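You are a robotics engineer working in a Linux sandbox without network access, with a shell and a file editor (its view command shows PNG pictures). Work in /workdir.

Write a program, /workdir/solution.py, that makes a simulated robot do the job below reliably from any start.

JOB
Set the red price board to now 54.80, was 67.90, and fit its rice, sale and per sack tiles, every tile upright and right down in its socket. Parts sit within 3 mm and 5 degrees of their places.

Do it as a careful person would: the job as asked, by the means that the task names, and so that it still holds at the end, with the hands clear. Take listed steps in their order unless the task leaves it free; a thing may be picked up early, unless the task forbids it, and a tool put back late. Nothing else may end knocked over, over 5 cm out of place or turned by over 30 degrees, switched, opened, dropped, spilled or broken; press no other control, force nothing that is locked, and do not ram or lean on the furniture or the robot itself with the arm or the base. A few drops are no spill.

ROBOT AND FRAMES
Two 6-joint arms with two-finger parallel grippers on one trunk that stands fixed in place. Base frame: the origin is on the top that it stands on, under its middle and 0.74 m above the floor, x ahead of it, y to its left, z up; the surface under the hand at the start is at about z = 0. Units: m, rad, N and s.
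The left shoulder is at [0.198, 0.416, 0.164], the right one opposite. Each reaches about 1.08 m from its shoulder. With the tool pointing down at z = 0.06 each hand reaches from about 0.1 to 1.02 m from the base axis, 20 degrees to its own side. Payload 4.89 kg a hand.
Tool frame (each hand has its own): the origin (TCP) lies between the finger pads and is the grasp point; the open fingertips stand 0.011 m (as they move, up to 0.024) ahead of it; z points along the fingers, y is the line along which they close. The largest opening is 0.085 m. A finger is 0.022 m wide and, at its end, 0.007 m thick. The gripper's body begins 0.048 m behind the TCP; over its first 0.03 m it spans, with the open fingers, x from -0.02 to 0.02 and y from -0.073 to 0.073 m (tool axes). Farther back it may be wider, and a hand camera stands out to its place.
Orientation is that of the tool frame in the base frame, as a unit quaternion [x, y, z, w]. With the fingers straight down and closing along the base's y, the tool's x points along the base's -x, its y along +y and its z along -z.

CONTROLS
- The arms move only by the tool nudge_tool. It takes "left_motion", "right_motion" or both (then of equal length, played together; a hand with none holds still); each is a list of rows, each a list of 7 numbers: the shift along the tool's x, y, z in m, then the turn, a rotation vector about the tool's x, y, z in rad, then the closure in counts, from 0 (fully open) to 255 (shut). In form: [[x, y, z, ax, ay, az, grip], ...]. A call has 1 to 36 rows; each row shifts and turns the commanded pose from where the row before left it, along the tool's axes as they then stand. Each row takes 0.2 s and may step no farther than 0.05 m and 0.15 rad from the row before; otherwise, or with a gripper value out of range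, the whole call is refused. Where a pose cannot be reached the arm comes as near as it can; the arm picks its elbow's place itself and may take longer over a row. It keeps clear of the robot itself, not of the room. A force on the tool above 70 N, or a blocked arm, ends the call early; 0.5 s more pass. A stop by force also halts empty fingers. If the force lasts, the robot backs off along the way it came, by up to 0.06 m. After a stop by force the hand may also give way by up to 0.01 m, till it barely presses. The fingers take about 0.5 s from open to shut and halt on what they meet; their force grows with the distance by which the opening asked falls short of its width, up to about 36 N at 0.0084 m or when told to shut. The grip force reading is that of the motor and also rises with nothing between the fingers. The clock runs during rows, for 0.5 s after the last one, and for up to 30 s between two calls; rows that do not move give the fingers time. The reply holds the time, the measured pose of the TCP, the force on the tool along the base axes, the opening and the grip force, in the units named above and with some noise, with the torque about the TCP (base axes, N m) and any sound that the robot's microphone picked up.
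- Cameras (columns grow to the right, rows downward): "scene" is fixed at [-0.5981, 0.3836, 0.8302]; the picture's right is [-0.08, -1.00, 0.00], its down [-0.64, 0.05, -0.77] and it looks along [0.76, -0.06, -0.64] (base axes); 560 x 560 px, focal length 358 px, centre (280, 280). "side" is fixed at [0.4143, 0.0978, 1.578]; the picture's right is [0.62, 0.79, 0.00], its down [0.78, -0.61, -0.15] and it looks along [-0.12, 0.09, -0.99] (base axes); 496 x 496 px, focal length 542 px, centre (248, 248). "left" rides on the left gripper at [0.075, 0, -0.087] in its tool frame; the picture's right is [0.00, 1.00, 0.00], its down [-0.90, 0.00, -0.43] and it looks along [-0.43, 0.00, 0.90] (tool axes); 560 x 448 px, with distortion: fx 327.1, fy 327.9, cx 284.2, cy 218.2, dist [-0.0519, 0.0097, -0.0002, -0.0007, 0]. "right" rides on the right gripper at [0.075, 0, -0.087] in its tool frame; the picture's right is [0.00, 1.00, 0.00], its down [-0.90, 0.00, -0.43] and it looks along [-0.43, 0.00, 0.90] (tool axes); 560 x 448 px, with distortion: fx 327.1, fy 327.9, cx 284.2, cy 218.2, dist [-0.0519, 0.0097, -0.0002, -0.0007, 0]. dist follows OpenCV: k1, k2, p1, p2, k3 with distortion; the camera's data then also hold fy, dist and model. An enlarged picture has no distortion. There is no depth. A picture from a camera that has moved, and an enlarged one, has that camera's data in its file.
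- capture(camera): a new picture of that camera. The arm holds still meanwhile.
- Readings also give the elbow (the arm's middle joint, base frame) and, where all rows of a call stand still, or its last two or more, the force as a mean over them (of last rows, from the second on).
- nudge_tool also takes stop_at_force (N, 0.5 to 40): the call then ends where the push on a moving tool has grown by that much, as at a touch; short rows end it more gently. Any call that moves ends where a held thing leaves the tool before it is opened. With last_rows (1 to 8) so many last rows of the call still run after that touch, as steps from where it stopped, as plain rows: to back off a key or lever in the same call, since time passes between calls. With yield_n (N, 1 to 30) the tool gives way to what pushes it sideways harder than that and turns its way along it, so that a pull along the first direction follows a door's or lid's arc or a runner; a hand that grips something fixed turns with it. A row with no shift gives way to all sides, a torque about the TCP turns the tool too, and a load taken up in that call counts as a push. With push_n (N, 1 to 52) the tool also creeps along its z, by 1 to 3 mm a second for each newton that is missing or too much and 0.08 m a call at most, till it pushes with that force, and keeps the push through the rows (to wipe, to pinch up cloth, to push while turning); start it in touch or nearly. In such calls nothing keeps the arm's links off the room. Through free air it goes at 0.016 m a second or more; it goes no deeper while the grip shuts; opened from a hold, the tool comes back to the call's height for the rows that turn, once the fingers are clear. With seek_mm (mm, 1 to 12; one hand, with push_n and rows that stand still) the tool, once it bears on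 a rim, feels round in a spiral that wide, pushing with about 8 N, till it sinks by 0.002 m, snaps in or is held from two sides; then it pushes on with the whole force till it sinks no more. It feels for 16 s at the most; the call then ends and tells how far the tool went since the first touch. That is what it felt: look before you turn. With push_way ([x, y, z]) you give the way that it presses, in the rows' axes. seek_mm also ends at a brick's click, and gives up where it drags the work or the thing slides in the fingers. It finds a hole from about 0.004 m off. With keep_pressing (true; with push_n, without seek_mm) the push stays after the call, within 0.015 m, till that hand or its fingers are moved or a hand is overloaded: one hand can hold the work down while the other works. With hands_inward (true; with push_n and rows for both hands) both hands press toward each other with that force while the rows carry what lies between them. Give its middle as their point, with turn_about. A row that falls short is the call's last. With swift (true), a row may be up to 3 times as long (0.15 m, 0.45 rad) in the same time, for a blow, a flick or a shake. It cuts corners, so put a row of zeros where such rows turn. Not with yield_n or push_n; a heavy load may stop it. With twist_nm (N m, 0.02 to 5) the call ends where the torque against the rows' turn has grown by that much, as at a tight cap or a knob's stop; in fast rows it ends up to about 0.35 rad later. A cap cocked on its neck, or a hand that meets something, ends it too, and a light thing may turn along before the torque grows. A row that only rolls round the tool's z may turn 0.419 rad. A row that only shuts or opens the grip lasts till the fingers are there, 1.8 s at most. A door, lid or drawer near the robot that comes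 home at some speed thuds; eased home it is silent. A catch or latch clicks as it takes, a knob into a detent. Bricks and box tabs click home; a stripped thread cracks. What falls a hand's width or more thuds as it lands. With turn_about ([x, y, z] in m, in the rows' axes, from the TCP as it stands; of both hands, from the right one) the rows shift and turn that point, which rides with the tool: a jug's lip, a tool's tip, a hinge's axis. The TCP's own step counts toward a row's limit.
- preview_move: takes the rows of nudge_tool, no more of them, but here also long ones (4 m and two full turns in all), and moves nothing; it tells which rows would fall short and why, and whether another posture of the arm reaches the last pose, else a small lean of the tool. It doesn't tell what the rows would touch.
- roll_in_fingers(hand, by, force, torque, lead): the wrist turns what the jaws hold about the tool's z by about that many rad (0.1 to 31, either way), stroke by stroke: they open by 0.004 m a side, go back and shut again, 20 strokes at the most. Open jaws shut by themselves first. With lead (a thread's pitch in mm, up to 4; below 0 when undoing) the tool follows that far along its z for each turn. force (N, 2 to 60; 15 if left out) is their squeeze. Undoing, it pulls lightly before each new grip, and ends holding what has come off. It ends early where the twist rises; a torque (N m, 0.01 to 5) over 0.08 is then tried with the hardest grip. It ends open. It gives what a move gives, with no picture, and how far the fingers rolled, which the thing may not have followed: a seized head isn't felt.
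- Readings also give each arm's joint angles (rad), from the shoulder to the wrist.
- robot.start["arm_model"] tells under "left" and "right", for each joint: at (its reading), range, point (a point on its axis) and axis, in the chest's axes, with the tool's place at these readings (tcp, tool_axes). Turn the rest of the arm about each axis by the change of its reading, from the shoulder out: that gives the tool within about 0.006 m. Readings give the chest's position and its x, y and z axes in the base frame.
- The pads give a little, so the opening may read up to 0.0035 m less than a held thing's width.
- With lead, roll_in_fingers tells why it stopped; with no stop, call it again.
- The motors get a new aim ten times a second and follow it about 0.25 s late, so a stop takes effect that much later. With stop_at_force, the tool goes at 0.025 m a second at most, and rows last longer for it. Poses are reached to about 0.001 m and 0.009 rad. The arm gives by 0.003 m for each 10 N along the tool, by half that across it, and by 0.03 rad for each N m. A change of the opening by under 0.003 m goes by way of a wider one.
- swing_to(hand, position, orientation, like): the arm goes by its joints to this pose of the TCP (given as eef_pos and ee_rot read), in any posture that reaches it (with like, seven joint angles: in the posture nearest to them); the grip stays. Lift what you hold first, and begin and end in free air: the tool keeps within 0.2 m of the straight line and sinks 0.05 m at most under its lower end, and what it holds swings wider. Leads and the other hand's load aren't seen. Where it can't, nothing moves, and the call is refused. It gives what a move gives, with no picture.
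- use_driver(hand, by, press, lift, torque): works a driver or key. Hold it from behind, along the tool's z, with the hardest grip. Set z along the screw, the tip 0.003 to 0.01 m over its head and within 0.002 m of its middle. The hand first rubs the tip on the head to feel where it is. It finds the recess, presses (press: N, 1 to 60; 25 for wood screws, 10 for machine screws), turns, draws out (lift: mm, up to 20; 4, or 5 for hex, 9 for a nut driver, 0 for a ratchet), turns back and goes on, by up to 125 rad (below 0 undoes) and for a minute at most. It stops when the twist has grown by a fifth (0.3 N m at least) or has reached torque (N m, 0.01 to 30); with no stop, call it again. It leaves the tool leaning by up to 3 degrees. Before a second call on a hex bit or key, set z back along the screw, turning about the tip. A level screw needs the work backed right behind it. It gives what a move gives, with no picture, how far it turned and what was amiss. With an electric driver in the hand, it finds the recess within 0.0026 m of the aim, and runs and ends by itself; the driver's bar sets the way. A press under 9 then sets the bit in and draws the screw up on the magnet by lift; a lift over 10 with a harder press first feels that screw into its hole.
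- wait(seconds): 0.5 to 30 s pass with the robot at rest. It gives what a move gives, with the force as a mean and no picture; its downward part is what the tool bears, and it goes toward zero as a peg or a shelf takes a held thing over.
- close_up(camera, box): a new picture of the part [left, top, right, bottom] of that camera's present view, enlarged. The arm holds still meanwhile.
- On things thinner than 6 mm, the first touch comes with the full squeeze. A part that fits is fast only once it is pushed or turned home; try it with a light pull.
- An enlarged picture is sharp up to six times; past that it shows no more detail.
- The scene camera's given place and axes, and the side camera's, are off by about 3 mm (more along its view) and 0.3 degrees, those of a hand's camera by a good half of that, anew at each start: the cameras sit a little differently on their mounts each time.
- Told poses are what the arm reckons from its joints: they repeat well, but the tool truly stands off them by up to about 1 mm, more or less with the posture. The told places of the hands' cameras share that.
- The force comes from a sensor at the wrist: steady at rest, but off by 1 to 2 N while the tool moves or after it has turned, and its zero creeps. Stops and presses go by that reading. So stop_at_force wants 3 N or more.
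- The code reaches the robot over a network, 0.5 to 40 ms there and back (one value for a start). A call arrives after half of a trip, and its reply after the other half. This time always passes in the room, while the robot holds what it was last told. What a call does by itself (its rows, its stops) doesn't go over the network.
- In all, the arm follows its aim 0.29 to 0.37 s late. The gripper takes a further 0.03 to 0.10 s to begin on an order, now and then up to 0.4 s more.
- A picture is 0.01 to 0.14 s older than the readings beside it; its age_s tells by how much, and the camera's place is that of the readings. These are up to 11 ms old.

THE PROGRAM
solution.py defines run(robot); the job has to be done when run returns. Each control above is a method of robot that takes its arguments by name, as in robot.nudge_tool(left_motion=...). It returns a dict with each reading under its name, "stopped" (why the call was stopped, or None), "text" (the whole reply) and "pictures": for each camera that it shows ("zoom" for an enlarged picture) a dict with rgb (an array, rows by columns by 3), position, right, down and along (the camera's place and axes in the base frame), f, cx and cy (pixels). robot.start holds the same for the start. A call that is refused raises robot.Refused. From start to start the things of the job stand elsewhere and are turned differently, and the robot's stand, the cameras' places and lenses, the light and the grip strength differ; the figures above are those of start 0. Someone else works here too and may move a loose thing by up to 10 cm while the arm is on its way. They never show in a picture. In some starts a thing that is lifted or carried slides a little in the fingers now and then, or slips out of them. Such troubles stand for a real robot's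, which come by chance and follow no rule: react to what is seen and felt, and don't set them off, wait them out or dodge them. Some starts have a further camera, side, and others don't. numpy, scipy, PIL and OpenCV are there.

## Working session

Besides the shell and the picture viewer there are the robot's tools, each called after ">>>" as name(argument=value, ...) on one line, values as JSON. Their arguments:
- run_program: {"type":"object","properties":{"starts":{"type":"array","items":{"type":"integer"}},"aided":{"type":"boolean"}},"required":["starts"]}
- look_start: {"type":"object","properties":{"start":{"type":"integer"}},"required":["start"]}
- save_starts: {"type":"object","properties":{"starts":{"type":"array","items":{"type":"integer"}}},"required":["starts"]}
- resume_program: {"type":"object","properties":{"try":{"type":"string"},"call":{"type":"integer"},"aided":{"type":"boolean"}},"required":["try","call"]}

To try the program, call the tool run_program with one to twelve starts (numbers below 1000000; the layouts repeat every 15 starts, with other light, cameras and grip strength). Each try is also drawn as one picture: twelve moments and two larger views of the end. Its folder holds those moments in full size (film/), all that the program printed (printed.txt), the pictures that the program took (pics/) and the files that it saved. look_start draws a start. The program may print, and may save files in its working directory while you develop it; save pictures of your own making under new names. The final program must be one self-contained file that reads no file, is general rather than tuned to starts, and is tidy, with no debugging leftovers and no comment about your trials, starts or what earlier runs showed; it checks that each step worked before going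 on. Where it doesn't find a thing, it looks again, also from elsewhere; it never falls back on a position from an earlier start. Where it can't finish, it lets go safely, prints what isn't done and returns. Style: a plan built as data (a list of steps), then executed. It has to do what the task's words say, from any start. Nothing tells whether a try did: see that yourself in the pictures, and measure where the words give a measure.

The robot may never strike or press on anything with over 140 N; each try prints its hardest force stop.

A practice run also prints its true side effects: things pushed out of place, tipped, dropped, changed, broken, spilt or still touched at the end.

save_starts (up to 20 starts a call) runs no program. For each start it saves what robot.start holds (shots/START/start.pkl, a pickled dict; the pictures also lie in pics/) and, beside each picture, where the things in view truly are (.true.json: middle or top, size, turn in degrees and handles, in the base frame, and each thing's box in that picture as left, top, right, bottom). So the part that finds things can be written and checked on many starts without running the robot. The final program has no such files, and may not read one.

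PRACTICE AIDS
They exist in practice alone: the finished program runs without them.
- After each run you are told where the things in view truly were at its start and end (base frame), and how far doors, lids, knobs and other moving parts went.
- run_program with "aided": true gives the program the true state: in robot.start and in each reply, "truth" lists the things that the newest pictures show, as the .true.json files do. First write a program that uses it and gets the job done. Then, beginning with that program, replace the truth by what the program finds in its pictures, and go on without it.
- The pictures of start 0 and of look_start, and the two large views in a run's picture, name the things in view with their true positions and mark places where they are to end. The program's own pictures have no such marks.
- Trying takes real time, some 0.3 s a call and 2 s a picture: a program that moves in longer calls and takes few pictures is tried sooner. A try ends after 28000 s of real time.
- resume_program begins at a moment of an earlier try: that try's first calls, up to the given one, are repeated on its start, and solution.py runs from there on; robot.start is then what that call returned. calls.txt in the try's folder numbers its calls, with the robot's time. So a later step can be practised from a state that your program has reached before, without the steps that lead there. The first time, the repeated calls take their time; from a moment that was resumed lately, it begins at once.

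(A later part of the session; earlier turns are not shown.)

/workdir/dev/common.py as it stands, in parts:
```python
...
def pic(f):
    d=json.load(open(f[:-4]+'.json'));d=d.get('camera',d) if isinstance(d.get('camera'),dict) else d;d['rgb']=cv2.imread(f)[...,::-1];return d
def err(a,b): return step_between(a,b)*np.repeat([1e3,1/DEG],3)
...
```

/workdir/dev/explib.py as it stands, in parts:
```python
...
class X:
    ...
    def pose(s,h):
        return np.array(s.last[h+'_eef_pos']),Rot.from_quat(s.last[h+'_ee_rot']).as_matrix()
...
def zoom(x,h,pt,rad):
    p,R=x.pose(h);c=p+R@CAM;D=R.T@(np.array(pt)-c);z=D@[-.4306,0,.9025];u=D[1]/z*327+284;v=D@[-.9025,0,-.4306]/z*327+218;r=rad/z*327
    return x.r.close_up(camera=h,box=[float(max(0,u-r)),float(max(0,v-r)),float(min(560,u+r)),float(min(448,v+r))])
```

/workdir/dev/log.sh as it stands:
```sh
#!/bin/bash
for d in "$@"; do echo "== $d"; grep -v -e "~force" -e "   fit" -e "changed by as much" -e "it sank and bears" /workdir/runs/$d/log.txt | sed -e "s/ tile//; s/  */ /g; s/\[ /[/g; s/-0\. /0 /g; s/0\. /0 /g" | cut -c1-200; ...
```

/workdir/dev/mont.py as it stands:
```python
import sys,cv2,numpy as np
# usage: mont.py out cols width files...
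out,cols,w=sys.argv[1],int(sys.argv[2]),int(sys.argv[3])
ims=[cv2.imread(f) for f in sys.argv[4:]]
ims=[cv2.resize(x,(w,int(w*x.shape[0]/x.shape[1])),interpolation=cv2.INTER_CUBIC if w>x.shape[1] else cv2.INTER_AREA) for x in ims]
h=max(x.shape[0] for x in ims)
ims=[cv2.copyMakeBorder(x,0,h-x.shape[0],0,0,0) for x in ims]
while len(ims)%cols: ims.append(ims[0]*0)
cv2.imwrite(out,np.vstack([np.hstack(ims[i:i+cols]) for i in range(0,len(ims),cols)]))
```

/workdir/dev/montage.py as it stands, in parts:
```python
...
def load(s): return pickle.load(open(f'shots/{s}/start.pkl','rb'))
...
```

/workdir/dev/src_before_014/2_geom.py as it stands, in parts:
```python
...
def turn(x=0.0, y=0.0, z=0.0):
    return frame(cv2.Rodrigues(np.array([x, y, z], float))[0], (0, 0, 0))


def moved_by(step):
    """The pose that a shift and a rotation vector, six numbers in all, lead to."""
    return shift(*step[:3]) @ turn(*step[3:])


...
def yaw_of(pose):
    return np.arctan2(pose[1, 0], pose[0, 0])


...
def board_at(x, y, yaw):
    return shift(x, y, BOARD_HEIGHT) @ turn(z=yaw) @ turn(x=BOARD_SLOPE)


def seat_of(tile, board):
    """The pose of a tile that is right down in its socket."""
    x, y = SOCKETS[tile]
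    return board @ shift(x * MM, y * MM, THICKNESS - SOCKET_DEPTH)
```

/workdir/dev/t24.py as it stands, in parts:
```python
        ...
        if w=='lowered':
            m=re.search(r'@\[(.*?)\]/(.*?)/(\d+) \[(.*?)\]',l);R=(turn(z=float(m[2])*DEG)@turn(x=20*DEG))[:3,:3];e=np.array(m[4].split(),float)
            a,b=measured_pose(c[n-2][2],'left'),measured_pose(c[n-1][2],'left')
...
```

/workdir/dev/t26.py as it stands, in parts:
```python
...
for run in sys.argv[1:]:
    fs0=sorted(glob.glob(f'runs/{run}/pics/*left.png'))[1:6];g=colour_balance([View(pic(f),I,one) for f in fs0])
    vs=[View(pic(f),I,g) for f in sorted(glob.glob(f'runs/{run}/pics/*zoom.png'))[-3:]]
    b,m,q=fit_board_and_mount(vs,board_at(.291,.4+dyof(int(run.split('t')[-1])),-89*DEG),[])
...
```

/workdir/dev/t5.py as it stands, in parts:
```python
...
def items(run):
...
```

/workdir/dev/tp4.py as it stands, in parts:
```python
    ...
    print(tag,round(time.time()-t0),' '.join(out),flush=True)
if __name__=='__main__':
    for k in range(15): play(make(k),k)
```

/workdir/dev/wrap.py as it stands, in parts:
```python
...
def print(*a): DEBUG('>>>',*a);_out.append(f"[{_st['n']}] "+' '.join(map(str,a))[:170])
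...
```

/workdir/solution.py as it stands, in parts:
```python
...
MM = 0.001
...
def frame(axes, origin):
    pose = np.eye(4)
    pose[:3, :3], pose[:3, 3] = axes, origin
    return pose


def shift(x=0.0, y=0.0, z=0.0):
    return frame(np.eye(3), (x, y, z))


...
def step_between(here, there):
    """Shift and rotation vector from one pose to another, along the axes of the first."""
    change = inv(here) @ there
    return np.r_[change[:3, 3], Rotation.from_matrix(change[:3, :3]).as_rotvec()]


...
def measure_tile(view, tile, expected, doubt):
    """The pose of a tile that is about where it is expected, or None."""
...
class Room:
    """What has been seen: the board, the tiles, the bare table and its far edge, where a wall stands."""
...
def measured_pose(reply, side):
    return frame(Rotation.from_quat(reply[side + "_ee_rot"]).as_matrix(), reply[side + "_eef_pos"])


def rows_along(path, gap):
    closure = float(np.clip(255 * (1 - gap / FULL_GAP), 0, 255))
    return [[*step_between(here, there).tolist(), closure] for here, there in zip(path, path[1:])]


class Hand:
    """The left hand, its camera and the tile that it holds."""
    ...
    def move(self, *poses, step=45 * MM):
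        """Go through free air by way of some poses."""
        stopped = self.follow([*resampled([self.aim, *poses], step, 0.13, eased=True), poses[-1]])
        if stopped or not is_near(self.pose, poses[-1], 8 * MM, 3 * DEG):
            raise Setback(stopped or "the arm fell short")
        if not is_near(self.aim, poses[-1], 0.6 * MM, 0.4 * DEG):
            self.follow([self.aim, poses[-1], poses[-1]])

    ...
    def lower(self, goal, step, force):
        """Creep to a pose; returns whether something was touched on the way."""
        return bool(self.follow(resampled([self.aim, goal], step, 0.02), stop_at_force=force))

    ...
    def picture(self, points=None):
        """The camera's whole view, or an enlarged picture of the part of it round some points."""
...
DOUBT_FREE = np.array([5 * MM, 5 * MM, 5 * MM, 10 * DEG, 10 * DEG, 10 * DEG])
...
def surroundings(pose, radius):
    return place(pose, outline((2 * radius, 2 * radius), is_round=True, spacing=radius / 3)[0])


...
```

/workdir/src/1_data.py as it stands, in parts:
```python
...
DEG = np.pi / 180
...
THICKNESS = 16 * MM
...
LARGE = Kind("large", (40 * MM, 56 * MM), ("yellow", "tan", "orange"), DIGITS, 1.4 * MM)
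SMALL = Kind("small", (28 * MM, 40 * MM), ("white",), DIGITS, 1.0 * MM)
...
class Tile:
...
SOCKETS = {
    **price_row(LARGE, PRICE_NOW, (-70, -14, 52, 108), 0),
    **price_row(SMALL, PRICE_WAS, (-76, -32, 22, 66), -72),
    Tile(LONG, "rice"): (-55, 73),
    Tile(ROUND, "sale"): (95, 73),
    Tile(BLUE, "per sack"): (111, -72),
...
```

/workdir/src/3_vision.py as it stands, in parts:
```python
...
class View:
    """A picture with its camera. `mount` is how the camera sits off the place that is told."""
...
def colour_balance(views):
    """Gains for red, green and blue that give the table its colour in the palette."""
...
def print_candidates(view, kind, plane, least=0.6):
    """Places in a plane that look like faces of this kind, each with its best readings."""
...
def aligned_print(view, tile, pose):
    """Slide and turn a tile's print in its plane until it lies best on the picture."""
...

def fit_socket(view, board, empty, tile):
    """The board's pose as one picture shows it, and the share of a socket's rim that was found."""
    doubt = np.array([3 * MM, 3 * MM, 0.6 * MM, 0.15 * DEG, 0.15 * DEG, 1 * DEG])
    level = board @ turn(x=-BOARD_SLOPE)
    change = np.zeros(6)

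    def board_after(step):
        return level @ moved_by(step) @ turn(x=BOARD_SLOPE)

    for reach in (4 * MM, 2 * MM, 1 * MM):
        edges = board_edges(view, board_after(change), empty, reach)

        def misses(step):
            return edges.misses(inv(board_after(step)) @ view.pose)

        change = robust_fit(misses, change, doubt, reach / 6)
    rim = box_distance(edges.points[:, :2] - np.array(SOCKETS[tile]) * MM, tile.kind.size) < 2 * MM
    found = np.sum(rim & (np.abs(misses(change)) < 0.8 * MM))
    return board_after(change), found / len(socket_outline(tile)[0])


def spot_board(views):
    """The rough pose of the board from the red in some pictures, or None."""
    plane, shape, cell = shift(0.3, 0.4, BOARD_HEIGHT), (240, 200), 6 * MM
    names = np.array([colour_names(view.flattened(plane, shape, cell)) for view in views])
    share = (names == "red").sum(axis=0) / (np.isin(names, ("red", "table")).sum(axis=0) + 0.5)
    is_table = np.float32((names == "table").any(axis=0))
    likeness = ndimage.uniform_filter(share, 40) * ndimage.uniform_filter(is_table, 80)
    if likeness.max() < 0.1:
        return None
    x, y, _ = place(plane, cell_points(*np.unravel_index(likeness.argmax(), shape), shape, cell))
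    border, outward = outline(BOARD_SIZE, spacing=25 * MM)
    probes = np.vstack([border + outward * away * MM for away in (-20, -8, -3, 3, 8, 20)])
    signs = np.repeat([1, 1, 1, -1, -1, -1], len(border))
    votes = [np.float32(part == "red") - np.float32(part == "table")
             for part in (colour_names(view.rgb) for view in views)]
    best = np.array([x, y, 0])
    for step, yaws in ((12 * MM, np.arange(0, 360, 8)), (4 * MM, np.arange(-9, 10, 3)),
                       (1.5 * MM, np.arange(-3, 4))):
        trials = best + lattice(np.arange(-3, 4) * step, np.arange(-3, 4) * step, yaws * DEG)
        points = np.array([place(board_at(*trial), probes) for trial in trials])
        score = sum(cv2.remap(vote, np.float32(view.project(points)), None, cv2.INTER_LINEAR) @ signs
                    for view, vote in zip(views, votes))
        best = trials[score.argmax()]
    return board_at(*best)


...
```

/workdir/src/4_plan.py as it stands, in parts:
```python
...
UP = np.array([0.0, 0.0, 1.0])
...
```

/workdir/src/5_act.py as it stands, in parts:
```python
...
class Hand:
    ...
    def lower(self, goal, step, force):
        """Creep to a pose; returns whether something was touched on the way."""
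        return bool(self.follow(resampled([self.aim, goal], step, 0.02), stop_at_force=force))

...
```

```bash
cd /workdir && cat > dev/t30.py <<'E'
exec(open('/workdir/dev/common.py').read())
import re
np.set_printoptions(precision=1)
B=board_at(0,0,-90*DEG)[:3,:3]
for run in sys.argv[1:]:
    calls=pickle.load(open(f'runs/{run}/calls.pkl','rb'));print('==',run);acc=[]
    for l in open(f'runs/{run}/log.txt'):
        n=int(l[1:].split()[0]);w=l.split()[2]
        if w=='grip': g=l.split('grip')[1].strip()
        if w=='lowered': acc.append(n)
        if w=='released':
            if len(acc)>2:
                print(g)
                end=np.array(calls[acc[-1]-1][2]['left_eef_pos'])
                for k in acc:
                    r=calls[k-1][2];r0=calls[k-2][2]
                    print('  ',k,'near',B.T@(np.array(r0['left_eef_pos'])-end)*1e3,'stop',B.T@(np.array(r['left_eef_pos'])-end)*1e3,'F',B.T@(np.array(r['left_contact_force'])-r0['left_contact_force']))
            acc=[]
print(calls[k-1][2]['text'])
E
python dev/t30.py 017_start120 017_start121 017_start122
```

```text
== 017_start120
small '6' tile G(270,42,5) False
   118 near [ 0.7 -0.2 13.9] stop [0.6 0.1 4.2] F [ 0.4 -0.7  0.1]
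   125 near [ 0.3  0.1 14.9] stop [ 0.8 -0.3  4.2] F [ 0.2 -1.1  0.2]
   132 near [ 0.4 -0.6 14.4] stop [ 0.7 -0.3  3.8] F [-0.1 -0.8 -0.9]
   139 near [ 0.3  0.1 14.9] stop [0.7 0.  3.9] F [-0.6 -1.2 -1. ]
   147 near [-0.3  0.1 14.4] stop [-0.3  0.2  4.5] F [-0.1 -0.4  0.5]
   154 near [ 1.3 -0.6 14.4] stop [ 0.8 -0.1  4.4] F [-0.8 -0.6  0.3]
   161 near [-0.3 -1.5 14.5] stop [0. 0. 0.] F [ 0.2 -0.6  1.9]
small '7' tile G(270,42,5) False
   195 near [ 0.8 -0.2 14.2] stop [0.4 0.6 4.8] F [2.9 2.2 0.7]
   203 near [ 0.1 -0.5 13.5] stop [-0.1  0.   3.9] F [-0.8 -0.4  0.5]
   210 near [ 0.3 -0.9 14.2] stop [0. 0. 0.] F [ 0.1 -0.1  0. ]
== 017_start121
large '4' tile G(270,20,5) False
   73 near [ 0.5  0.1 13.6] stop [ 0.3 -0.   3.4] F [-1.3 -0.5 -2.6]
   81 near [ 0.3 -0.8 13.4] stop [0.4 1.1 4.3] F [-0.6  0.8  0.8]
   88 near [ 0.1 -1.7 13.4] stop [0. 0. 0.] F [-1.2  0.   1.5]
small '6' tile G(270,42,5) False
   146 near [-0.4  0.1 13.6] stop [-0.2  0.1  4. ] F [-0.2 -1.1 -1.1]
   153 near [-0.6 -0.2 14.9] stop [-0.2  0.2  3.9] F [ 0.5 -0.7 -0.8]
   160 near [ 0.2 -0.6 14.8] stop [0. 0. 0.] F [-0.6 -0.7  0.8]
small '7' tile G(270,48,5) False
   192 near [ 1.5 -0.7 12.3] stop [ 0.6 -1.2  3.7] F [2.1 2.7 2.6]
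   199 near [ 0.2 -1.6 12.9] stop [ 0.1 -1.2  4.1] F [-0.6 -0.5 -0.8]
   207 near [ 0.8 -1.9 13.3] stop [ 0.6 -1.3  4.5] F [ 0.7 -0.2 -0.2]
   215 near [ 1.3 -0.6 12.7] stop [ 0.4 -0.7  4.6] F [-1.1  0.4  1.4]
   223 near [ 1.  -1.5 12.7] stop [0. 0. 0.] F [-0.  -0.5  1.2]
small '9' tile G(270,42,5) False
   241 near [ 0.6 -0.6 15. ] stop [ 0.5 -0.2  7.1] F [3.5 0.9 0.8]
   249 near [ 0.7 -0.5 14.9] stop [ 0.9 -0.7  7.5] F [-0.5 -0.5  0.7]
   256 near [ 0.8 -0.6 14.9] stop [ 0.4 -0.2  7. ] F [-0.1  1.3  0.4]
   263 near [ 0.8  0.4 15. ] stop [ 0.5 -0.   6.7] F [-1.7  0.5  0.9]
   270 near [ 0.3 -0.2 15.7] stop [ 0.7 -0.2  6.9] F [ 0.5 -0.3 -0.2]
   277 near [ 1.5 -1.  14.6] stop [ 1.4 -0.6  8.1] F [-0.1  0.2 -0.2]
   284 near [ 0.4 -1.2 14.7] stop [ 0.2 -1.6  8. ] F [-0.5  0.9  1.7]
   291 near [ 1.6 -1.  15.3] stop [ 2.3 -0.9  8. ] F [-0.4  0.6 -0.3]
   298 near [ 2.   0.3 14.9] stop [2.3 0.2 7.9] F [ 0.3 -0.1  0.9]
   305 near [-0.3  0.6 14.3] stop [-0.   0.   5.9] F [-0.6 -0.3 -1.1]
   328 near [ 1.3 -0.4 11.7] stop [ 2.  -0.4  5.3] F [3.  1.1 3.9]
   335 near [ 0.8 -0.4 12.4] stop [ 0.5 -0.4  4.4] F [-0.7  0.1 -0.1]
   342 near [ 0.7 -1.6 12.1] stop [ 0.8 -1.2  5.1] F [-0.6 -0.1  0.7]
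   349 near [ 0.6  0.4 12.1] stop [0. 0. 0.] F [-1.  -0.1  0.7]
small '0' tile G(270,48,5) False
   381 near [ 1.3 -0.2 11.6] stop [ 1.2 -1.   5.1] F [3.  0.9 3.6]
   388 near [ 1.1 -0.  12.5] stop [ 1.  -0.6  5. ] F [ 0.2  0.2 -0.4]
   395 near [ 1.1 -1.5 12.3] stop [ 1.7 -1.6  5.5] F [-0.4  0.5  2.6]
   402 near [ 1.1  0.7 12.3] stop [1.1 0.1 5.1] F [-0.5  1.1 -0.8]
   409 near [ 0.3 -0.4 12.3] stop [ 0.5 -0.1  4. ] F [-0.4  0.8 -0.1]
   417 near [ 1.8  0.  12.7] stop [ 1.  -0.5  4.8] F [-0.5 -1.   0.1]
   425 near [ 0.5 -1.4 12.3] stop [ 0.3 -1.9  5.4] F [-0.2  0.3 -0.2]
   432 near [ 1.9 -1.8 13.1] stop [ 2.7 -1.6  6.1] F [-1.3  0.5  0. ]
   439 near [ 2.3  0.2 12.6] stop [ 2.3 -0.3  6. ] F [ 0.1 -1.   0.5]
   446 near [-0.3  1.3 12.4] stop [0. 0. 0.] F [0.9 0.7 1.1]
== 017_start122
small '0' tile G(270,48,5) False
   200 near [ 0.3 -1.1 12.7] stop [ 0.2 -1.2  4.9] F [-1.  -1.5  4.1]
   207 near [ 0.4 -1.3 12.6] stop [ 0.1 -1.1  4.8] F [ 1.   0.4 -0.8]
   214 near [ 0.6 -2.  12.3] stop [-0.  -1.3  4.8] F [-0.1  1.  -0.2]
   221 near [ 1.1 -0.6 12.6] stop [ 0.5 -0.5  4.3] F [-0.4  0.5  1.1]
   228 near [ 0.3 -2.1 12.7] stop [ 0.2 -2.4  6. ] F [0.3 0.1 0.8]
   235 near [ 1.6 -1.7 12.2] stop [ 0.9 -0.9  4.9] F [-0.2  0.4  0.1]
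   242 near [ 0.4 -2.9 11.6] stop [ 0.1 -3.   5.8] F [ 0.2 -0.4  1.1]
   249 near [ 1.8 -2.1 12. ] stop [ 1.6 -2.5  5.7] F [-0.4 -0.6  0.7]
   256 near [ 2.  -0.2 11.9] stop [ 1.  -0.4  4.3] F [-4.8  0.8 -1.3]
   264 near [-0.2  0.  12.1] stop [0. 0. 0.] F [ 1.9 -0.6  1.1]
time: 414.1
left_eef_pos: [0.2245, 0.4342, 0.0623]
left_ee_rot: [-0.004, 0.969, 0.005, -0.246]
left_contact_force: [-0.7, -1.0, 0.8]
left_torque: [0.08, -0.03, -0.06]
left_finger_gap: 0.028
left_gripper_force: 44.4
left_joint angles: [-0.543, -0.363, 0.0, 2.608, 1.812, 1.827, -0.478]
left_elbow: [-0.0661, 0.336, 0.561]
right_eef_pos: [0.4206, -0.6395, 0.3503]
right_ee_rot: [0.0, 1.0, 0.0, 0.0]
right_contact_force: [0.1, 0.9, 0.1]
right_torque: [-0.15, 0.03, -0.02]
right_finger_gap: 0.0853
right_gripper_force: 0.0
right_joint angles: [-0.869, -0.216, 0.0, 1.754, 1.538, 1.571, -0.869]
right_elbow: [0.006, -0.346, 0.5788]
left joints allow a turn about the tool's z of: [2.443, -3.491]
chest position: [-0.0001, 0.0, 0.164]
chest axes: [[1.0, 0.0, 0.0], [0.0, 1.0, 0.0], [0.0, 0.0, 1.0]]
stopped in row 21 (left hand): the force on the tool changed by as much as was asked; the commanded pose now lies on the row's line, as far along as the tool got
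```

```bash
cd /workdir && sed -n 376,383p runs/017_start121/calls.txt | cut -c1-150; dev/log.sh 017_start121 | awk -F'[[ ]' '($2>=370 && $2<=390) || ($2>=440 && $2<=452)'; python - <<'E'
import pickle
c=pickle.load(open('/workdir/runs/017_start121/calls.pkl','rb'))
for k in (379,380,381,446,447): print(k,c[k-1][0],c[k-1][2].get('left_eef_pos'),c[k-1][2].get('left_ee_rot'),c[k-1][1].get('left_motion',[[0]])[-1][-1])
E
```

```text
376 594.6 s preview_move
377 600.6 s nudge_tool
378 600.7 s close_up
379 600.8 s preview_move
380 603.3 s nudge_tool
381 606.4 s nudge_tool
382 608.3 s nudge_tool
383 608.3 s preview_move
[370 586s] examine small '0' @[12.5 297.5 16. ]/120/0 [0.8 0.3 0 0 0 0.1]
[378 601s] socket @[219.9 333.1 40.9]/-90/19 [0 0.2 0.5 0.1 0 0 ] 0.99
[378 601s] inhand small '0' @[269. 333. 93.5]/-90/19 [-0.1 1. 0.4 0.6 -0.1 -0.2]
[381 606s] lowered @[219.9 333. 41.4]/-90/19 [0.1 -0.9 7.5 0.2 0 -0.2]
[385 610s] socket @[219.9 333. 41.4]/-90/19 [0 -0.2 0 0.1 0.1 -0.1] 0.93
[385 610s] inhand small '0' @[269.4 333. 95.9]/-90/20 [0.1 -0.3 0 -0.7 0.1 0.2]
[388 616s] lowered @[219.7 333.1 41.4]/-90/19 [0 -0.5 7.4 -0.1 0 0 ]
[443 692s] socket @[219.8 333.2 41.5]/-90/20 [-0.1 0.3 0.1 0 0 0 ] 0.93
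[443 692s] inhand small '0' @[269. 332.7 96. ]/-90/20 [0.2 0.2 -0.1 0.5 0 0.1]
[446 699s] lowered @[220 333.3 41.6]/-90/20 [-0.8 0 2.1 -0.1 0.2 -0.1]
[450 704s] released @[220 333.3 41.6]/-90/20 [-0.8 0 1. -0.1 -0.7 0.1]
[450 704s] grip long 'rice' G(0,10,5) False
379 preview_move None None 207.0
380 nudge_tool [0.218, 0.3327, 0.0718] [-0.002, 0.968, 0.001, -0.252] 207.0
381 nudge_tool [0.2194, 0.3328, 0.0654] [-0.002, 0.968, 0.001, -0.252] 207.0
446 nudge_tool [0.2221, 0.334, 0.061] [0.0, 0.968, 0.0, -0.252] 207.0
447 nudge_tool [0.2223, 0.3341, 0.0609] [0.0, 0.968, 0.0, -0.252] 207.0
```

```bash
cd /workdir && cp -r src dev/src_017 && cat > dev/exp_ins.py <<'E'

def DEBUG(*a): pass
def run(robot):
    np.set_printoptions(linewidth=200,suppress=True,precision=1)
    B=board_at(0,0,-90*DEG);B[:3,3]=0;R=B[:3,:3]
    robot.start['pictures']=robot.capture(camera='left')['pictures']
    hand=Hand(robot,Room());hand.asked_gap=GAP
    home=hand.pose.copy();home[:3,3]=HOME
    def at(x,y,z): return shift(*R@np.array([x,y,z])*MM)@home
    def rel(): return R.T@(hand.pose[:3,3]-home[:3,3])/MM
    def raw(path,**k):
        r=robot.nudge_tool(left_motion=rows_along(path,GAP),**k);hand.aim=hand.pose=measured_pose(r,'left');return r
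    seat=frame(R,SEAT);hold=inv(seat)@home;first=None
    way=(home[:3,:3].T@-R[:,2]).tolist()
    def A(x,y): hand.lower(at(x,y,-6),1.2*MM,8)
    def A12(x,y): hand.lower(at(x,y,-7),0.8*MM,12)
    def C(x,y):
        hand.lower(at(x,y,-6),.7*MM,4.5)
        return raw([hand.aim]*10,push_n=7,push_way=way,yield_n=1.5)
    def Dw(x,y):
        hand.lower(at(x,y,-6),.7*MM,4.5)
        a=np.arange(0,17)*np.pi/4*1.0;rad=np.minimum(np.arange(17)/6,1)*1.2*MM
        path=[shift(*R@np.array([r*np.cos(t),r*np.sin(t),0]))@hand.aim for r,t in zip(rad,a)]+[hand.aim]*2
        return raw(path,push_n=6,push_way=way)
    for name,f in (('A8',A),('wig',Dw),('yield',C),('A12',A12)):
        for x,y in ((1,-1),(0,-1.8),(-1.8,0),(1.4,1.4)):
            hand.move(at(x,y,13),step=10*MM)
            r=f(x,y);got=rel()
            hand.move(shift(*R[:,2]*(22-got[2])*MM)@hand.pose,step=10*MM)
            v=hand.picture(surroundings(hand.pose@inv(hold),45*MM))
            p=measure_tile(v,TILE,hand.pose@inv(hold),DOUBT_FREE)
            h=inv(hand.pose)@p if p is not None else np.eye(4)
            if first is None: first=h
            print(name,(x,y),got,'F',R.T@r['left_contact_force'] if r else '',r and r['stopped'],'slip',step_between(first,h)*np.repeat([1e3,1/DEG],3))
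E
(cat src/*.py dev/exp_ins.py; echo "HOME=[0.2222,0.334,0.061];SEAT=[0.2197,0.3341,0.0425];GAP=16*MM;TILE=Tile(SMALL,'0')") > solution.py
```

```text
(no output)
```

>>> resume_program(try="017_start121", call=380)

```text
start 121: the program ran to its end; ended at 755 s after 81 calls; force stops 0; side effects: price small zero is still touched; picture: runs/018_start121/film.png
truly, at the start (base frame, m): large five tile middle [0.425, 0.63, 0.009], turned -64.0 degrees; large four tile middle [0.33, 0.632, 0.009], turned -62.0 degrees; large eight tile middle [0.229, 0.6, 0.009], turned 141.0 degrees; large zero tile middle [0.311, 0.795, 0.009], turned 177.0 degrees; small six tile middle [0.232, 0.144, 0.009], turned -81.0 degrees; small seven tile middle [0.14, 0.295, 0.009], turned -50.0 degrees; small nine tile middle [0.1, 0.145, 0.009], turned -145.0 degrees; small zero tile middle [0.049, 0.239, 0.009], turned 143.0 degrees; rice name tile middle [0.525, 0.732, 0.008], turned -70.0 degrees; per sack tile middle [0.354, 0.152, 0.008], turned -44.0 degrees; round sale tile middle [0.434, 0.178, 0.008], turned -180.0 degrees; long tongue middle [0.37, -0.045, 0.006], turned -90.0 degrees; small two tile middle [0.275, 0.055, 0.009], turned -65.0 degrees; short tongue middle [0.365, -0.13, 0.006], turned -90.0 degrees; small one tile middle [0.275, 0.2, 0.009], turned -98.0 degrees; large three tile middle [0.21, 0.78, 0.009], turned -100.0 degrees
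truly, at the end (base frame, m): large five tile middle [0.289, 0.47, 0.061], turned -90.0 degrees; large four tile middle [0.289, 0.414, 0.061], turned -90.0 degrees; large eight tile middle [0.289, 0.348, 0.061], turned -90.0 degrees; large zero tile middle [0.289, 0.292, 0.061], turned -90.0 degrees; small six tile middle [0.221, 0.476, 0.036], turned -90.0 degrees; small seven tile middle [0.221, 0.432, 0.036], turned -90.0 degrees; small nine tile middle [0.221, 0.378, 0.036], turned -90.0 degrees; small zero tile middle [0.214, 0.334, 0.058], turned -90.0 degrees; rice name tile middle [0.525, 0.732, 0.008], turned -70.0 degrees; per sack tile middle [0.354, 0.152, 0.008], turned -44.0 degrees; round sale tile middle [0.434, 0.178, 0.008], turned -180.0 degrees; price board middle [0.292, 0.4, 0.047], turned -90.0 degrees; small one tile middle [0.275, 0.2, 0.009], turned -98.0 degrees; small two tile middle [0.275, 0.055, 0.009], turned -65.0 degrees; large six tile middle [0.21, 0.695, 0.009], turned -102.0 degrees; slipper sign middle [0.22, -0.535, 0.018], turned -84.0 degrees
A8 (1, -1) [ 1.4 -1.2  5.2] F  None slip [-0.  0.  0.  0.  0. -0.]
A8 (0, -1.8) [-0.1 -2.1  5.1] F  None slip [ 0.1  0.4  0.2 -0.3 -0.2 -0.1]
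A8 (-1.8, 0) [-2.  -0.8  5.9] F  None slip [ 0.7 -0.3  0.   0.5 -0.  -0. ]
A8 (1.4, 1.4) [1.1 1.4 4.8] F  None slip [-0.   0.  -0.   0.6 -0.  -0. ]
wig (1, -1) [ 0.6  0.1 -0.5] F [-3.2  1.   7.1] None slip [ 0.5  0.1 -0.   0.6  0.   0. ]
wig (0, -1.8) [ 0.7 -2.   5.2] F [ 0.3 -1.   4.8] None slip [ 0.1 -0.2 -0.   0.3 -0.   0. ]
wig (-1.8, 0) [-0.6  0.5  4.6] F [4.7 0.4 7.3] None slip [ 0.1 -0.1  0.1  0.8 -0.   0. ]
wig (1.4, 1.4) [0.9 0.8 2.1] F [-1.9 -5.1  2.5] None slip [ 0.2 -0.   0.2  1.1 -0.1  0.1]
yield (1, -1) [ 0.5  0.1 -0.4] F [-0.7 -1.4  9.4] None slip [ 0.1 -0.2  0.   1.1  0.  -0. ]
yield (0, -1.8) [ 0.2  0.4 -0.5] F [0.1 1.6 5.5] None slip [-0.2  0.1 -0.1  1.1 -0.   0. ]
yield (-1.8, 0) [ 0.1 -0.1 -0.6] F [-0.3 -1.3  8.4] None slip [ 0.2  0.  -0.2  1.1 -0.  -0. ]
yield (1.4, 1.4) [ 0.6  0.8 -0.2] F [-1.4 -1.3  3. ] None slip [ 0.2  0.   0.   1.1 -0.1  0.1]
A12 (1, -1) [ 0.5  0.1 -0.4] F  None slip [ 0.2  0.2  0.   1.2 -0.1  0. ]
A12 (0, -1.8) [-0.  -0.8  2.6] F  None slip [ 0.1  0.7  0.4 -6.8  0.7 -0.2]
A12 (-1.8, 0) [-0.7 -0.7  6.9] F  None slip [ 0.3  0.4  0.8 -5.6  0.8 -0.2]
A12 (1.4, 1.4) [0.6 1.1 1.1] F  None slip [ 0.2  0.8  0.8 -3.5 -0.2 -0.2]
```

```bash
cd /workdir && python - <<'E'
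s=open('dev/exp_ins.py').read()
i=s.index("    for name,f in");j=s.index("            hand.move(at(x,y,13)")
s=s[:i]+'''    def Y(push,give,n):
        def f(x,y):
            hand.lower(at(x,y,-6),.7*MM,4.5);print('   touch',rel(),end=' ')
            return raw([hand.aim]*n,push_n=push,push_way=way,yield_n=give)
        return f
    for name,f,offs in eval(TRIALS):
        for x,y in offs:
'''+s[j:]
s=s.replace("r=f(x,y);got=rel()","r=f(x,y);got=rel();rot=R.T@home[:3,:3]@step_between(home,hand.pose)[3:]/DEG;last=r['text'].split('\\n')[-1][:60]").replace("got,'F'","got,rot,'F'")
s+="    print(r['text'][-300:])\n"
open('dev/exp_ins.py','w').write(s)
E
(cat src/*.py dev/exp_ins.py; echo "HOME=[0.2222,0.334,0.061];SEAT=[0.2197,0.3341,0.0425];GAP=16*MM;TILE=Tile(SMALL,'0');TRIALS='((\"7/1.5\",Y(7,1.5,10),((0,0),(0,-2.5),(2.5,0),(0,2.5),(-2.5,0),(-1.5,-1.5),(1.5,-1.5),(0,-3.5))),(\"7/1\",Y(7,1,12),((0,0),(0,-2.2),(2.2,0),(0,2.2),(-2.2,0))),(\"9/2\",Y(9,2,12),((0,-2.2),(2.2,0),(0,2.2),(-2.2,0))))'") > solution.py
```

```text
(no output)
```

>>> resume_program(try="017_start121", call=380)

```text
start 121: the program ran to its end; ended at 790 s after 102 calls; force stops 0; side effects: price small zero is still touched; picture: runs/019_start121/film.png
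truly, at the start (base frame, m): large five tile middle [0.425, 0.63, 0.009], turned -64.0 degrees; large four tile middle [0.33, 0.632, 0.009], turned -62.0 degrees; large eight tile middle [0.229, 0.6, 0.009], turned 141.0 degrees; large zero tile middle [0.311, 0.795, 0.009], turned 177.0 degrees; small six tile middle [0.232, 0.144, 0.009], turned -81.0 degrees; small seven tile middle [0.14, 0.295, 0.009], turned -50.0 degrees; small nine tile middle [0.1, 0.145, 0.009], turned -145.0 degrees; small zero tile middle [0.049, 0.239, 0.009], turned 143.0 degrees; rice name tile middle [0.525, 0.732, 0.008], turned -70.0 degrees; per sack tile middle [0.354, 0.152, 0.008], turned -44.0 degrees; round sale tile middle [0.434, 0.178, 0.008], turned -180.0 degrees; long tongue middle [0.37, -0.045, 0.006], turned -90.0 degrees; small two tile middle [0.275, 0.055, 0.009], turned -65.0 degrees; short tongue middle [0.365, -0.13, 0.006], turned -90.0 degrees; small one tile middle [0.275, 0.2, 0.009], turned -98.0 degrees; large three tile middle [0.21, 0.78, 0.009], turned -100.0 degrees
truly, at the end (base frame, m): large five tile middle [0.289, 0.47, 0.061], turned -90.0 degrees; large four tile middle [0.289, 0.414, 0.061], turned -90.0 degrees; large eight tile middle [0.289, 0.348, 0.061], turned -90.0 degrees; large zero tile middle [0.289, 0.292, 0.061], turned -90.0 degrees; small six tile middle [0.221, 0.476, 0.036], turned -90.0 degrees; small seven tile middle [0.221, 0.432, 0.036], turned -90.0 degrees; small nine tile middle [0.221, 0.378, 0.036], turned -90.0 degrees; small zero tile middle [0.214, 0.337, 0.057], turned -90.0 degrees; rice name tile middle [0.525, 0.732, 0.008], turned -70.0 degrees; per sack tile middle [0.354, 0.152, 0.008], turned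 -44.0 degrees; round sale tile middle [0.434, 0.178, 0.008], turned -180.0 degrees; price board middle [0.292, 0.4, 0.047], turned -90.0 degrees; small one tile middle [0.275, 0.2, 0.009], turned -98.0 degrees; small two tile middle [0.275, 0.055, 0.009], turned -65.0 degrees; large six tile middle [0.21, 0.695, 0.009], turned -102.0 degrees; slipper sign middle [0.22, -0.535, 0.018], turned -84.0 degrees
.1  0.7  4.9] None slip [ 0.  0.  0. -0.  0. -0.]
   touch [-0.1 -1.7  5.5] 7/1.5 (0, -2.5) [-0.1 -1.2  4.8] [-1.6 -0.2 -0. ] F [-0.2 -0.2  7.1] None slip [-0.1  0.1  0.3 -0.1  0.1  0. ]
   touch [ 2.4 -0.9  5.9] 7/1.5 (2.5, 0) [ 2.3 -1.   5.6] [-0.1 -0.   0. ] F [-1.4 -1.2  9.5] None slip [ 0.1 -0.1 -0.   1.1 -0.2  0. ]
   touch [-0.4  2.9  5.9] 7/1.5 (0, 2.5) [-0.2  2.9  5.6] [ 0.2 -0.   0.2] F [-1.3 -1.4  9.4] None slip [-0.  -0.1  0.3  0.8 -0.2  0.1]
   touch [-2.8 -0.4  5.9] 7/1.5 (-2.5, 0) [-2.6 -0.2  5.6] [-0.   0.3  0.1] F [-0.   0.7  3.9] None slip [-0.  -0.2  0.2  0.9 -0.2  0.2]
   touch [-1.5 -1.4  5.7] 7/1.5 (-1.5, -1.5) [-1.2 -1.1  5.3] [-0.7 -0.   0.2] F [1.  0.2 7.5] None slip [-0.2 -0.2  0.4  0.8 -0.1  0.1]
   touch [ 1.6 -1.4  5.7] 7/1.5 (1.5, -1.5) [ 0.5 -0.1  2.8] [ 0.2  0.1 -0.2] F [-1.3  2.7  0.1] None slip [ 0.1 -0.1  0.4  0.9 -0.1  0.1]
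   touch [ 1.1 -3.8  5.6] 7/1.5 (0, -3.5) [ 0.9 -3.5  5.2] [-0.9 -0.   0. ] F [0.5 0.9 7.3] None slip [ 0.  -0.2 -0.   0.8 -0.2  0.1]
   touch [ 0.3  0.6 -0. ] 7/1 (0, 0) [ 0.5  0.5 -0.2] [ 0.1  0.1 -0.1] F [-0.7  0.7  9. ] None slip [-0.2  0.1  0.   0.9 -0.2  0. ]
   touch [-0.3 -1.9  5.6] 7/1 (0, -2.2) [-0.7 -1.   4.9] [-1.3 -0.2  0.1] F [ 0.2 -0.3  4.4] None slip [ 0.2  0.4 -0.1  0.6  0.1  0.1]
   touch [2.9 0.5 5.8] 7/1 (2.2, 0) [2.8 0.5 5.7] [ 0.  -0.3  0. ] F [-0.1  0.7  8. ] None slip [-0.1 -0.2  0.2  1.  -0.2 -0. ]
   touch [-0.6  2.6  5.7] 7/1 (0, 2.2) [-0.5  2.5  5.6] [ 0.1 -0.1 -0.1] F [-0.1  0.   7.7] None slip [-0.1 -0.  -0.2  0.9 -0.2 -0. ]
   touch [-2.5  0.2  5.8] 7/1 (-2.2, 0) [-2.3  0.4  5.6] [-0.4  0.7 -0. ] F [ 0.4 -0.4  4.4] None slip [ 0.1 -0.1  0.   0.9 -0.2  0. ]
   touch [-0.3 -1.7  5.7] 9/2 (0, -2.2) [-0.3 -0.5  4.4] [-1.6 -0.4  0.7] F [ 2.2 -0.1  7. ] None slip [-0.3 -0.1  0.5 -0.2 -0.2  0.1]
   touch [ 1.3 -0.   5.1] 9/2 (2.2, 0) [ 0.6 -0.2 -0.5] [ 0.2  0.  -0.2] F [-0.8  0.7  8.3] None slip [-0.   0.1  0.6  0.6 -0.2 -0. ]
   touch [0.5 3.1 5.7] 9/2 (0, 2.2) [0.5 2.5 4.6] [-0.3  0.2 -0.1] F [-1.  -1.4  9.9] None slip [ 0.2  0.1  0.5  2.1 -0.7  0. ]
   touch [-2.   0.4  5.9] 9/2 (-2.2, 0) [-2.   1.   4.7] [-1.1  0.4  0.2] F [0.2 1.  7.2] None slip [ 0.  -0.1  0.6  1.3 -0.2  0.1]
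ight_gripper_force: 0.2
right_joint angles: [-0.873, -0.22, 0.0, 1.756, 1.538, 1.571, -0.873]
right_elbow: [0.006, -0.3454, 0.5789]
left joints allow a turn about the tool's z of: [2.793, -3.142]
chest position: [0.0, 0.0, 0.164]
chest axes: [[1.0, 0.0, 0.0], [0.0, 1.0, 0.0001], [0.0, -0.0001, 1.0]]
```

```bash
cd /workdir && cat > dev/t31.py <<'E'
exec(open('/workdir/dev/common.py').read())
import re
def firsts(run):
    calls=pickle.load(open(f'runs/{run}/calls.pkl','rb'))
    idx=[i+1 for i,c in enumerate(calls) if c[0]=='close_up'];fs=sorted(glob.glob(f'runs/{run}/pics/*zoom.png'))
    fs0=sorted(glob.glob(f'runs/{run}/pics/*left.png'))[1:6];g=colour_balance([View(pic(f),I,one) for f in fs0])
    mount=I;seated=[];cur=None
    for l in open(f'runs/{run}/log.txt'):
        n=int(l[1:].split()[0]);w=l.split()[2]
        if w=='board':
            mount=moved_by(np.array(l.split('[')[3].split(']')[0].split(),float)*MM)
            m=re.search(r'@\[(.*?)\]',l);board=board_at(*np.array(m[1].split(),float)[:2]*MM,-90*DEG)
        if w=='grip': tile=[t for t in SOCKETS if str(t) in l][0];cur=None;G=re.search(r'G\((.*?)\)',l)[1]
        if w=='inhand' and cur is None:
            m=re.search(r'@\[(.*?)\]',l);p=frame(board[:3,:3],np.array(m[1].split(),float)*MM)
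            k=n
            while 'left_eef_pos' not in calls[k-1][2] or calls[k-1][0]!='nudge_tool': k-=1
            cur=dict(run=run,n=n,tile=tile,G=G,f=fs[idx.index(n)],mount=mount,g=g,board=board,nom=p,Ts=measured_pose(calls[k-1][2],'left'),empty=[t for t in SOCKETS if t not in seated or t==tile])
        if w=='lowered': last=n
        if w=='released':
            seated.append(tile);k=last+1 if 'stop_at_force' in calls[last][1] else last
            cur['Tf']=measured_pose(calls[k-1][2],'left');yield cur
if __name__=='__main__':
    out=[]
    for d in sorted(glob.glob('runs/015*')+glob.glob('runs/017*')):
        for c in firsts(d[5:]):
            v=View(pic(c['f']),c['mount'],c['g']);hold=inv(c['nom'])@c['Ts'];t=c['tile']
            play = 1 + 6 * np.abs(hold[:3, 1]) + 10 * UP * t.kind.is_round
            c['pose']=measure_tile(v,t,c['nom'],np.r_[DOUBT_FREE[:3], play * DEG])
            c['fit']=fit_socket(v,c['board'],c['empty'],t)[0]
            c['tile']=list(SOCKETS).index(t);c['empty']=[list(SOCKETS).index(x) for x in c['empty']];out.append(c)
    pickle.dump(out,open('dev/firsts.pkl','wb'))
E
time python dev/t31.py; cat > dev/t32.py <<'E'
exec(open('/workdir/dev/common.py').read())
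C=pickle.load(open('dev/firsts.pkl','rb'));T=list(SOCKETS)
def report(key='fit',pk='pose'):
    rows={}
    for c in C:
        t=T[c['tile']];seat=seat_of(t,c[key]);b=shift(z=-THICKNESS+2*MM)
        e=err(seat@b,c['Tf']@inv(c['Ts'])@c[pk]@b)
        rows.setdefault((t.kind.name,c['G'].split(',')[0] if t.kind in(LARGE,SMALL) else '',int(c['G'].split(',')[1])>35),[]).append(np.r_[e[:3],err(seat_of(t,c['board']),seat)[:3],err(c['nom'],c[pk])[:5]])
    for k,r in sorted(rows.items()): print(k,len(r),np.mean(r,axis=0).round(1),np.std(r,axis=0).round(1))
    a=np.vstack(list(rows.values()))[:,:3];print('rms',np.sqrt((a**2).mean(0)),'max',abs(a).max(0))
if __name__=='__main__': report()
E
python dev/t32.py
```

```text
('blue', '', False) 4 [ 0.   0.   0.   0.6 -0.6  0.2 -0.1  0.1 -0.5 -0.1 -0.3] [0.2 0.2 0.2 0.4 0.3 0.3 1.3 0.6 0.1 0.1 1.1]
('blue', '', True) 6 [ 0.1  0.4  0.7  0.1  0.  -0.5 -0.2 -0.6 -0.1  1.5  0.2] [0.3 0.2 0.2 0.2 0.2 0.1 0.8 0.7 0.3 0.5 0.1]
('large', '0', False) 9 [ 0.  -0.1  1.  -0.6 -0.7  0.5  0.1 -0.7  0.7  0.  -0.6] [0.4 0.1 0.4 0.4 0.3 0.2 1.  0.7 0.5 0.3 1.5]
('large', '180', False) 5 [-0.2  0.1  1.2  0.2 -0.8  0.3 -0.2  0.2 -0.2 -0.1  0.7] [0.3 0.1 0.2 0.3 0.2 0.2 1.2 0.4 1.4 0.2 0.6]
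('large', '270', False) 26 [-0.1 -0.2  0.8  0.  -0.3  0.3 -0.4 -0.8  0.4 -0.5  0.1] [0.3 0.3 0.4 0.3 0.2 0.2 0.8 1.1 1.4 1.4 0.3]
('long', '', False) 10 [-0.5  0.1 -0.1  0.1 -0.6  0.6  0.2 -0.  -0.  -0.1  0.6] [0.4 0.2 0.9 0.3 0.3 0.2 1.6 0.5 0.5 0.3 0.2]
('round', '', False) 10 [ 0.1 -0.   0.7 -0.2 -0.7  0.2 -0.5 -0.2  0.6  0.   0.2] [0.3 0.2 0.5 0.4 0.3 0.4 1.3 0.6 0.6 0.2 0.6]
('small', '0', True) 3 [-0.6 -0.3  1.5 -0.7 -0.4 -0.4 -0.1 -0.7  0.7  0.4  1.3] [0.2 0.3 0.1 0.5 0.3 0.2 1.9 0.4 0.4 0.  0.5]
('small', '180', True) 2 [ 0.9 -0.1  1.3  0.9 -0.6  0.1 -1.   0.4 -0.2  0.2 -2.6] [0.  0.1 0.2 0.3 0.2 0.1 0.5 0.3 0.  0.  0.8]
('small', '270', False) 8 [-0.3 -0.   0.2 -0.  -0.   0.5 -0.2 -0.3  0.  -0.7 -0.2] [0.3 0.1 0.3 0.2 0.1 0.3 0.9 0.8 0.6 1.  0.1]
('small', '270', True) 27 [-0.3  0.2  0.9  0.3 -0.  -0.4 -0.3 -0.4 -0.2 -0.3  0. ] [0.4 0.4 0.8 0.3 0.3 0.6 0.8 1.  0.7 0.9 0.1]
rms [0.43 0.34 1.  ] max [1.4  1.1  2.29]
real	0m26.574s
user	0m19.075s
sys	0m1.191s
```

```bash
cd /workdir && cat > dev/t33.py <<'E'
__name__='x';exec(open('/workdir/dev/t32.py').read())
import inspect
src=open('src/3_vision.py').read();f=src[src.index('def fit_socket'):src.index('def spot_board')]
V=[View(pic(c['f']),c['mount'],c['g']) for c in C]
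for z,a in ((.3,.1),(.15,.05),(.01,.01)):
    exec(f.replace('0.6 * MM, 0.15 * DEG, 0.15 * DEG',f'{z}*MM,{a}*DEG,{a}*DEG'))
    sh=[]
    for c,v in zip(C,V): c['alt'],s=fit_socket(v,c['board'],[T[i] for i in c['empty']],T[c['tile']]);sh.append(s)
    print(z,a,min(sh));report('alt')
E
python dev/t33.py | cut -c1-62
```

```text
0.3 0.1 0.6839080459770115
('blue', '', False) 4 [ 0.   0.   0.1  0.5 -0.6  0.2 -0.1  0.1
('blue', '', True) 6 [ 0.1  0.3  0.5  0.   0.1 -0.3 -0.2 -0.6 
('large', '0', False) 9 [ 0.  -0.1  1.  -0.6 -0.7  0.5  0.1 -0
('large', '180', False) 5 [-0.2  0.1  1.1  0.2 -0.8  0.3 -0.2 
('large', '270', False) 26 [-0.1 -0.1  0.9  0.  -0.3  0.3 -0.4
('long', '', False) 10 [-0.5  0.1 -0.   0.1 -0.7  0.5  0.2 -0.
('round', '', False) 10 [ 0.1 -0.   0.8 -0.2 -0.7  0.2 -0.5 -0
('small', '0', True) 3 [-0.5 -0.4  1.2 -0.8 -0.3 -0.1 -0.1 -0.
('small', '180', True) 2 [ 0.9 -0.2  1.3  0.9 -0.6  0.1 -1.   
('small', '270', False) 8 [-0.3 -0.   0.3 -0.  -0.   0.4 -0.2 
('small', '270', True) 27 [-0.2  0.1  0.7  0.2  0.1 -0.2 -0.3 
rms [0.41 0.31 0.91] max [1.24 0.92 2.28]
0.15 0.05 0.6839080459770115
('blue', '', False) 4 [ 0.   0.   0.1  0.5 -0.6  0.2 -0.1  0.1
('blue', '', True) 6 [ 0.1  0.3  0.4 -0.   0.2 -0.1 -0.2 -0.6 
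('large', '0', False) 9 [ 0.  -0.1  1.  -0.6 -0.7  0.5  0.1 -0
('large', '180', False) 5 [-0.2  0.1  1.1  0.2 -0.8  0.3 -0.2 
('large', '270', False) 26 [-0.1 -0.1  0.9  0.  -0.3  0.3 -0.4
('long', '', False) 10 [-0.5  0.2  0.1  0.1 -0.7  0.4  0.2 -0.
('round', '', False) 10 [ 0.  -0.   0.8 -0.2 -0.7  0.2 -0.5 -0
('small', '0', True) 3 [-0.4 -0.4  1.  -0.9 -0.3  0.1 -0.1 -0.
('small', '180', True) 2 [ 0.9 -0.2  1.3  0.9 -0.6  0.1 -1.   
('small', '270', False) 8 [-0.3  0.   0.4 -0.  -0.1  0.3 -0.2 
('small', '270', True) 27 [-0.2  0.1  0.6  0.1  0.2 -0.1 -0.3 
rms [0.4  0.3  0.87] max [1.2  0.94 2.26]
0.01 0.01 0.6839080459770115
('blue', '', False) 4 [ 0.   0.   0.1  0.5 -0.6  0.2 -0.1  0.1
('blue', '', True) 6 [ 0.2  0.3  0.3 -0.   0.2 -0.1 -0.2 -0.6 
('large', '0', False) 9 [-0.  -0.2  1.3 -0.5 -0.6  0.2  0.1 -0
('large', '180', False) 5 [-0.2  0.1  1.1  0.2 -0.8  0.3 -0.2 
('large', '270', False) 26 [-0.2 -0.1  1.1  0.1 -0.3  0.1 -0.4
('long', '', False) 10 [-0.4  0.2  0.2  0.  -0.8  0.3  0.2 -0.
('round', '', False) 10 [ 0.  -0.   0.7 -0.2 -0.7  0.3 -0.5 -0
('small', '0', True) 3 [-0.4 -0.4  1.  -0.9 -0.3  0.1 -0.1 -0.
('small', '180', True) 2 [ 0.8 -0.2  1.2  0.9 -0.6  0.2 -1.   
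('small', '270', False) 8 [-0.3  0.2  0.6 -0.  -0.2  0.1 -0.2 
('small', '270', True) 27 [-0.1  0.   0.6  0.1  0.2 -0.1 -0.3 
rms [0.4  0.31 0.94] max [1.12 0.95 2.27]
```

```bash
cd /workdir && cat > dev/t34.py <<'E'
__name__='x';exec(open('/workdir/dev/t5.py').read())
def DEBUG(*a): print(*[err(a[1],x) if isinstance(x,np.ndarray) else x for x in a])
fs=[]
for w,tile,v,p,f in items('017_start129'):
    if w=='examine' and tile==Tile(SMALL,'0'):
        print(f);fs.append(f)
        for rd in print_candidates(v,SMALL,shift(z=THICKNESS)):
            print([(o.tile.mark,round(float(o.match),2),round(yaw_of(o.pose)/DEG),round(aligned_print(v,o.tile,o.pose).match,2)) for o in rd],rd[0].pose[:3,3]*1e3)
        true=shift(.1142,.2742,.016)@turn(z=51*DEG)
        measure_tile(v,tile,true,DOUBT_FREE);measure_tile(v,tile,true@turn(z=np.pi),DOUBT_FREE)
os.system('python dev/mont.py view/a.png 2 600 '+' '.join(fs))
E
python dev/t34.py
```

```text
runs/017_start129/pics/343_zoom.png
[('0', 0.72, -120, 0.93), ('9', 0.56, -120, 0.67), ('5', 0.56, 144, 0.6)] [107.68 277.96  16.  ]
  fit [ 0.  0.  0.  0.  0. -0.] [-0.07  1.2  -0.12 -0.51  0.78 -0.17] 0.987395 0.9944296791904859
  fit [ 0.  0.  0.  0.  0. -0.] [ 0.07 -6.01 -0.16  1.04  0.31 -0.25] 0.9249032 0.8898062109886689
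runs/017_start129/pics/346_zoom.png
[('0', 0.96, -126, 0.97), ('0', 0.91, 48, 0.99)] [110.36 277.32  16.  ]
  fit [ 0.  0.  0.  0.  0. -0.] [-0.03  0.02 -0.13  0.12  0.46 -0.26] 0.9941118 0.9957368112912014
  fit [ 0.  0.  0.  0.  0. -0.] [ 0.01 -4.68  0.47  0.21 -0.4  -0.27] 0.8896664 0.8905030369501876
runs/017_start129/pics/349_zoom.png
  fit [ 0.  0.  0.  0.  0. -0.] [-0.2   1.08  0.24 -0.59  0.89 -0.25] 0.991585 0.9947352163327905
  fit [ 0.  0.  0.  0.  0. -0.] [ 0.2  -5.89  0.24  1.25 -0.41 -0.48] 0.9217632 0.8899246781877818
runs/017_start129/pics/364_zoom.png
[('0', 0.91, 120, 0.98), ('0', 0.8, -60, 0.89)] [ 42.59 268.81  16.  ]
  fit [ 0.  0.  0.  0.  0. -0.] [-4.   1.5  0.   0.   0.  -0. ] 0.32863396 0.4145654535668773
  fit [ 0.  0.  0.  0.  0. -0.] [-1.49  9.44  0.    0.    0.   15.  ] 0.24027127 0.45198019192235206
  fit [ 0.  0.  0.  0.  0. -0.] [ -3.86   1.04   0.     0.     0.   -15.  ] 0.37839806 0.0
  fit [ 0.  0.  0.  0.  0. -0.] [-18.2   -6.47   0.     0.     0.    30.  ] 0.23808032 0.0
  fit [ 0.  0.  0.  0.  0. -0.] [ -3.9    2.25   0.     0.     0.   -30.  ] 0.2798917 0.42380634351793384
  fit [ 0.  0.  0.  0.  0. -0.] [ 4. -5.  0.  0.  0. -0.] 0.36453784 0.46544969257011926
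  fit [ 0.  0.  0.  0.  0. -0.] [  2.05 -13.43   0.     0.     0.    15.  ] 0.26586246 0.3779825726895652
  fit [ 0.  0.  0.  0.  0. -0.] [  2.96  -4.42   0.     0.     0.   -15.  ] 0.37233192 0.0
  fit [ 0.  0.  0.  0.  0. -0.] [22.17 -7.41  0.    0.    0.   30.  ] 0.28149217 0.36583733822011166
  fit [ 0.  0.  0.  0.  0. -0.] [  1.71  -5.03   0.     0.     0.   -30.  ] 0.30394447 0.3853606878385951
```

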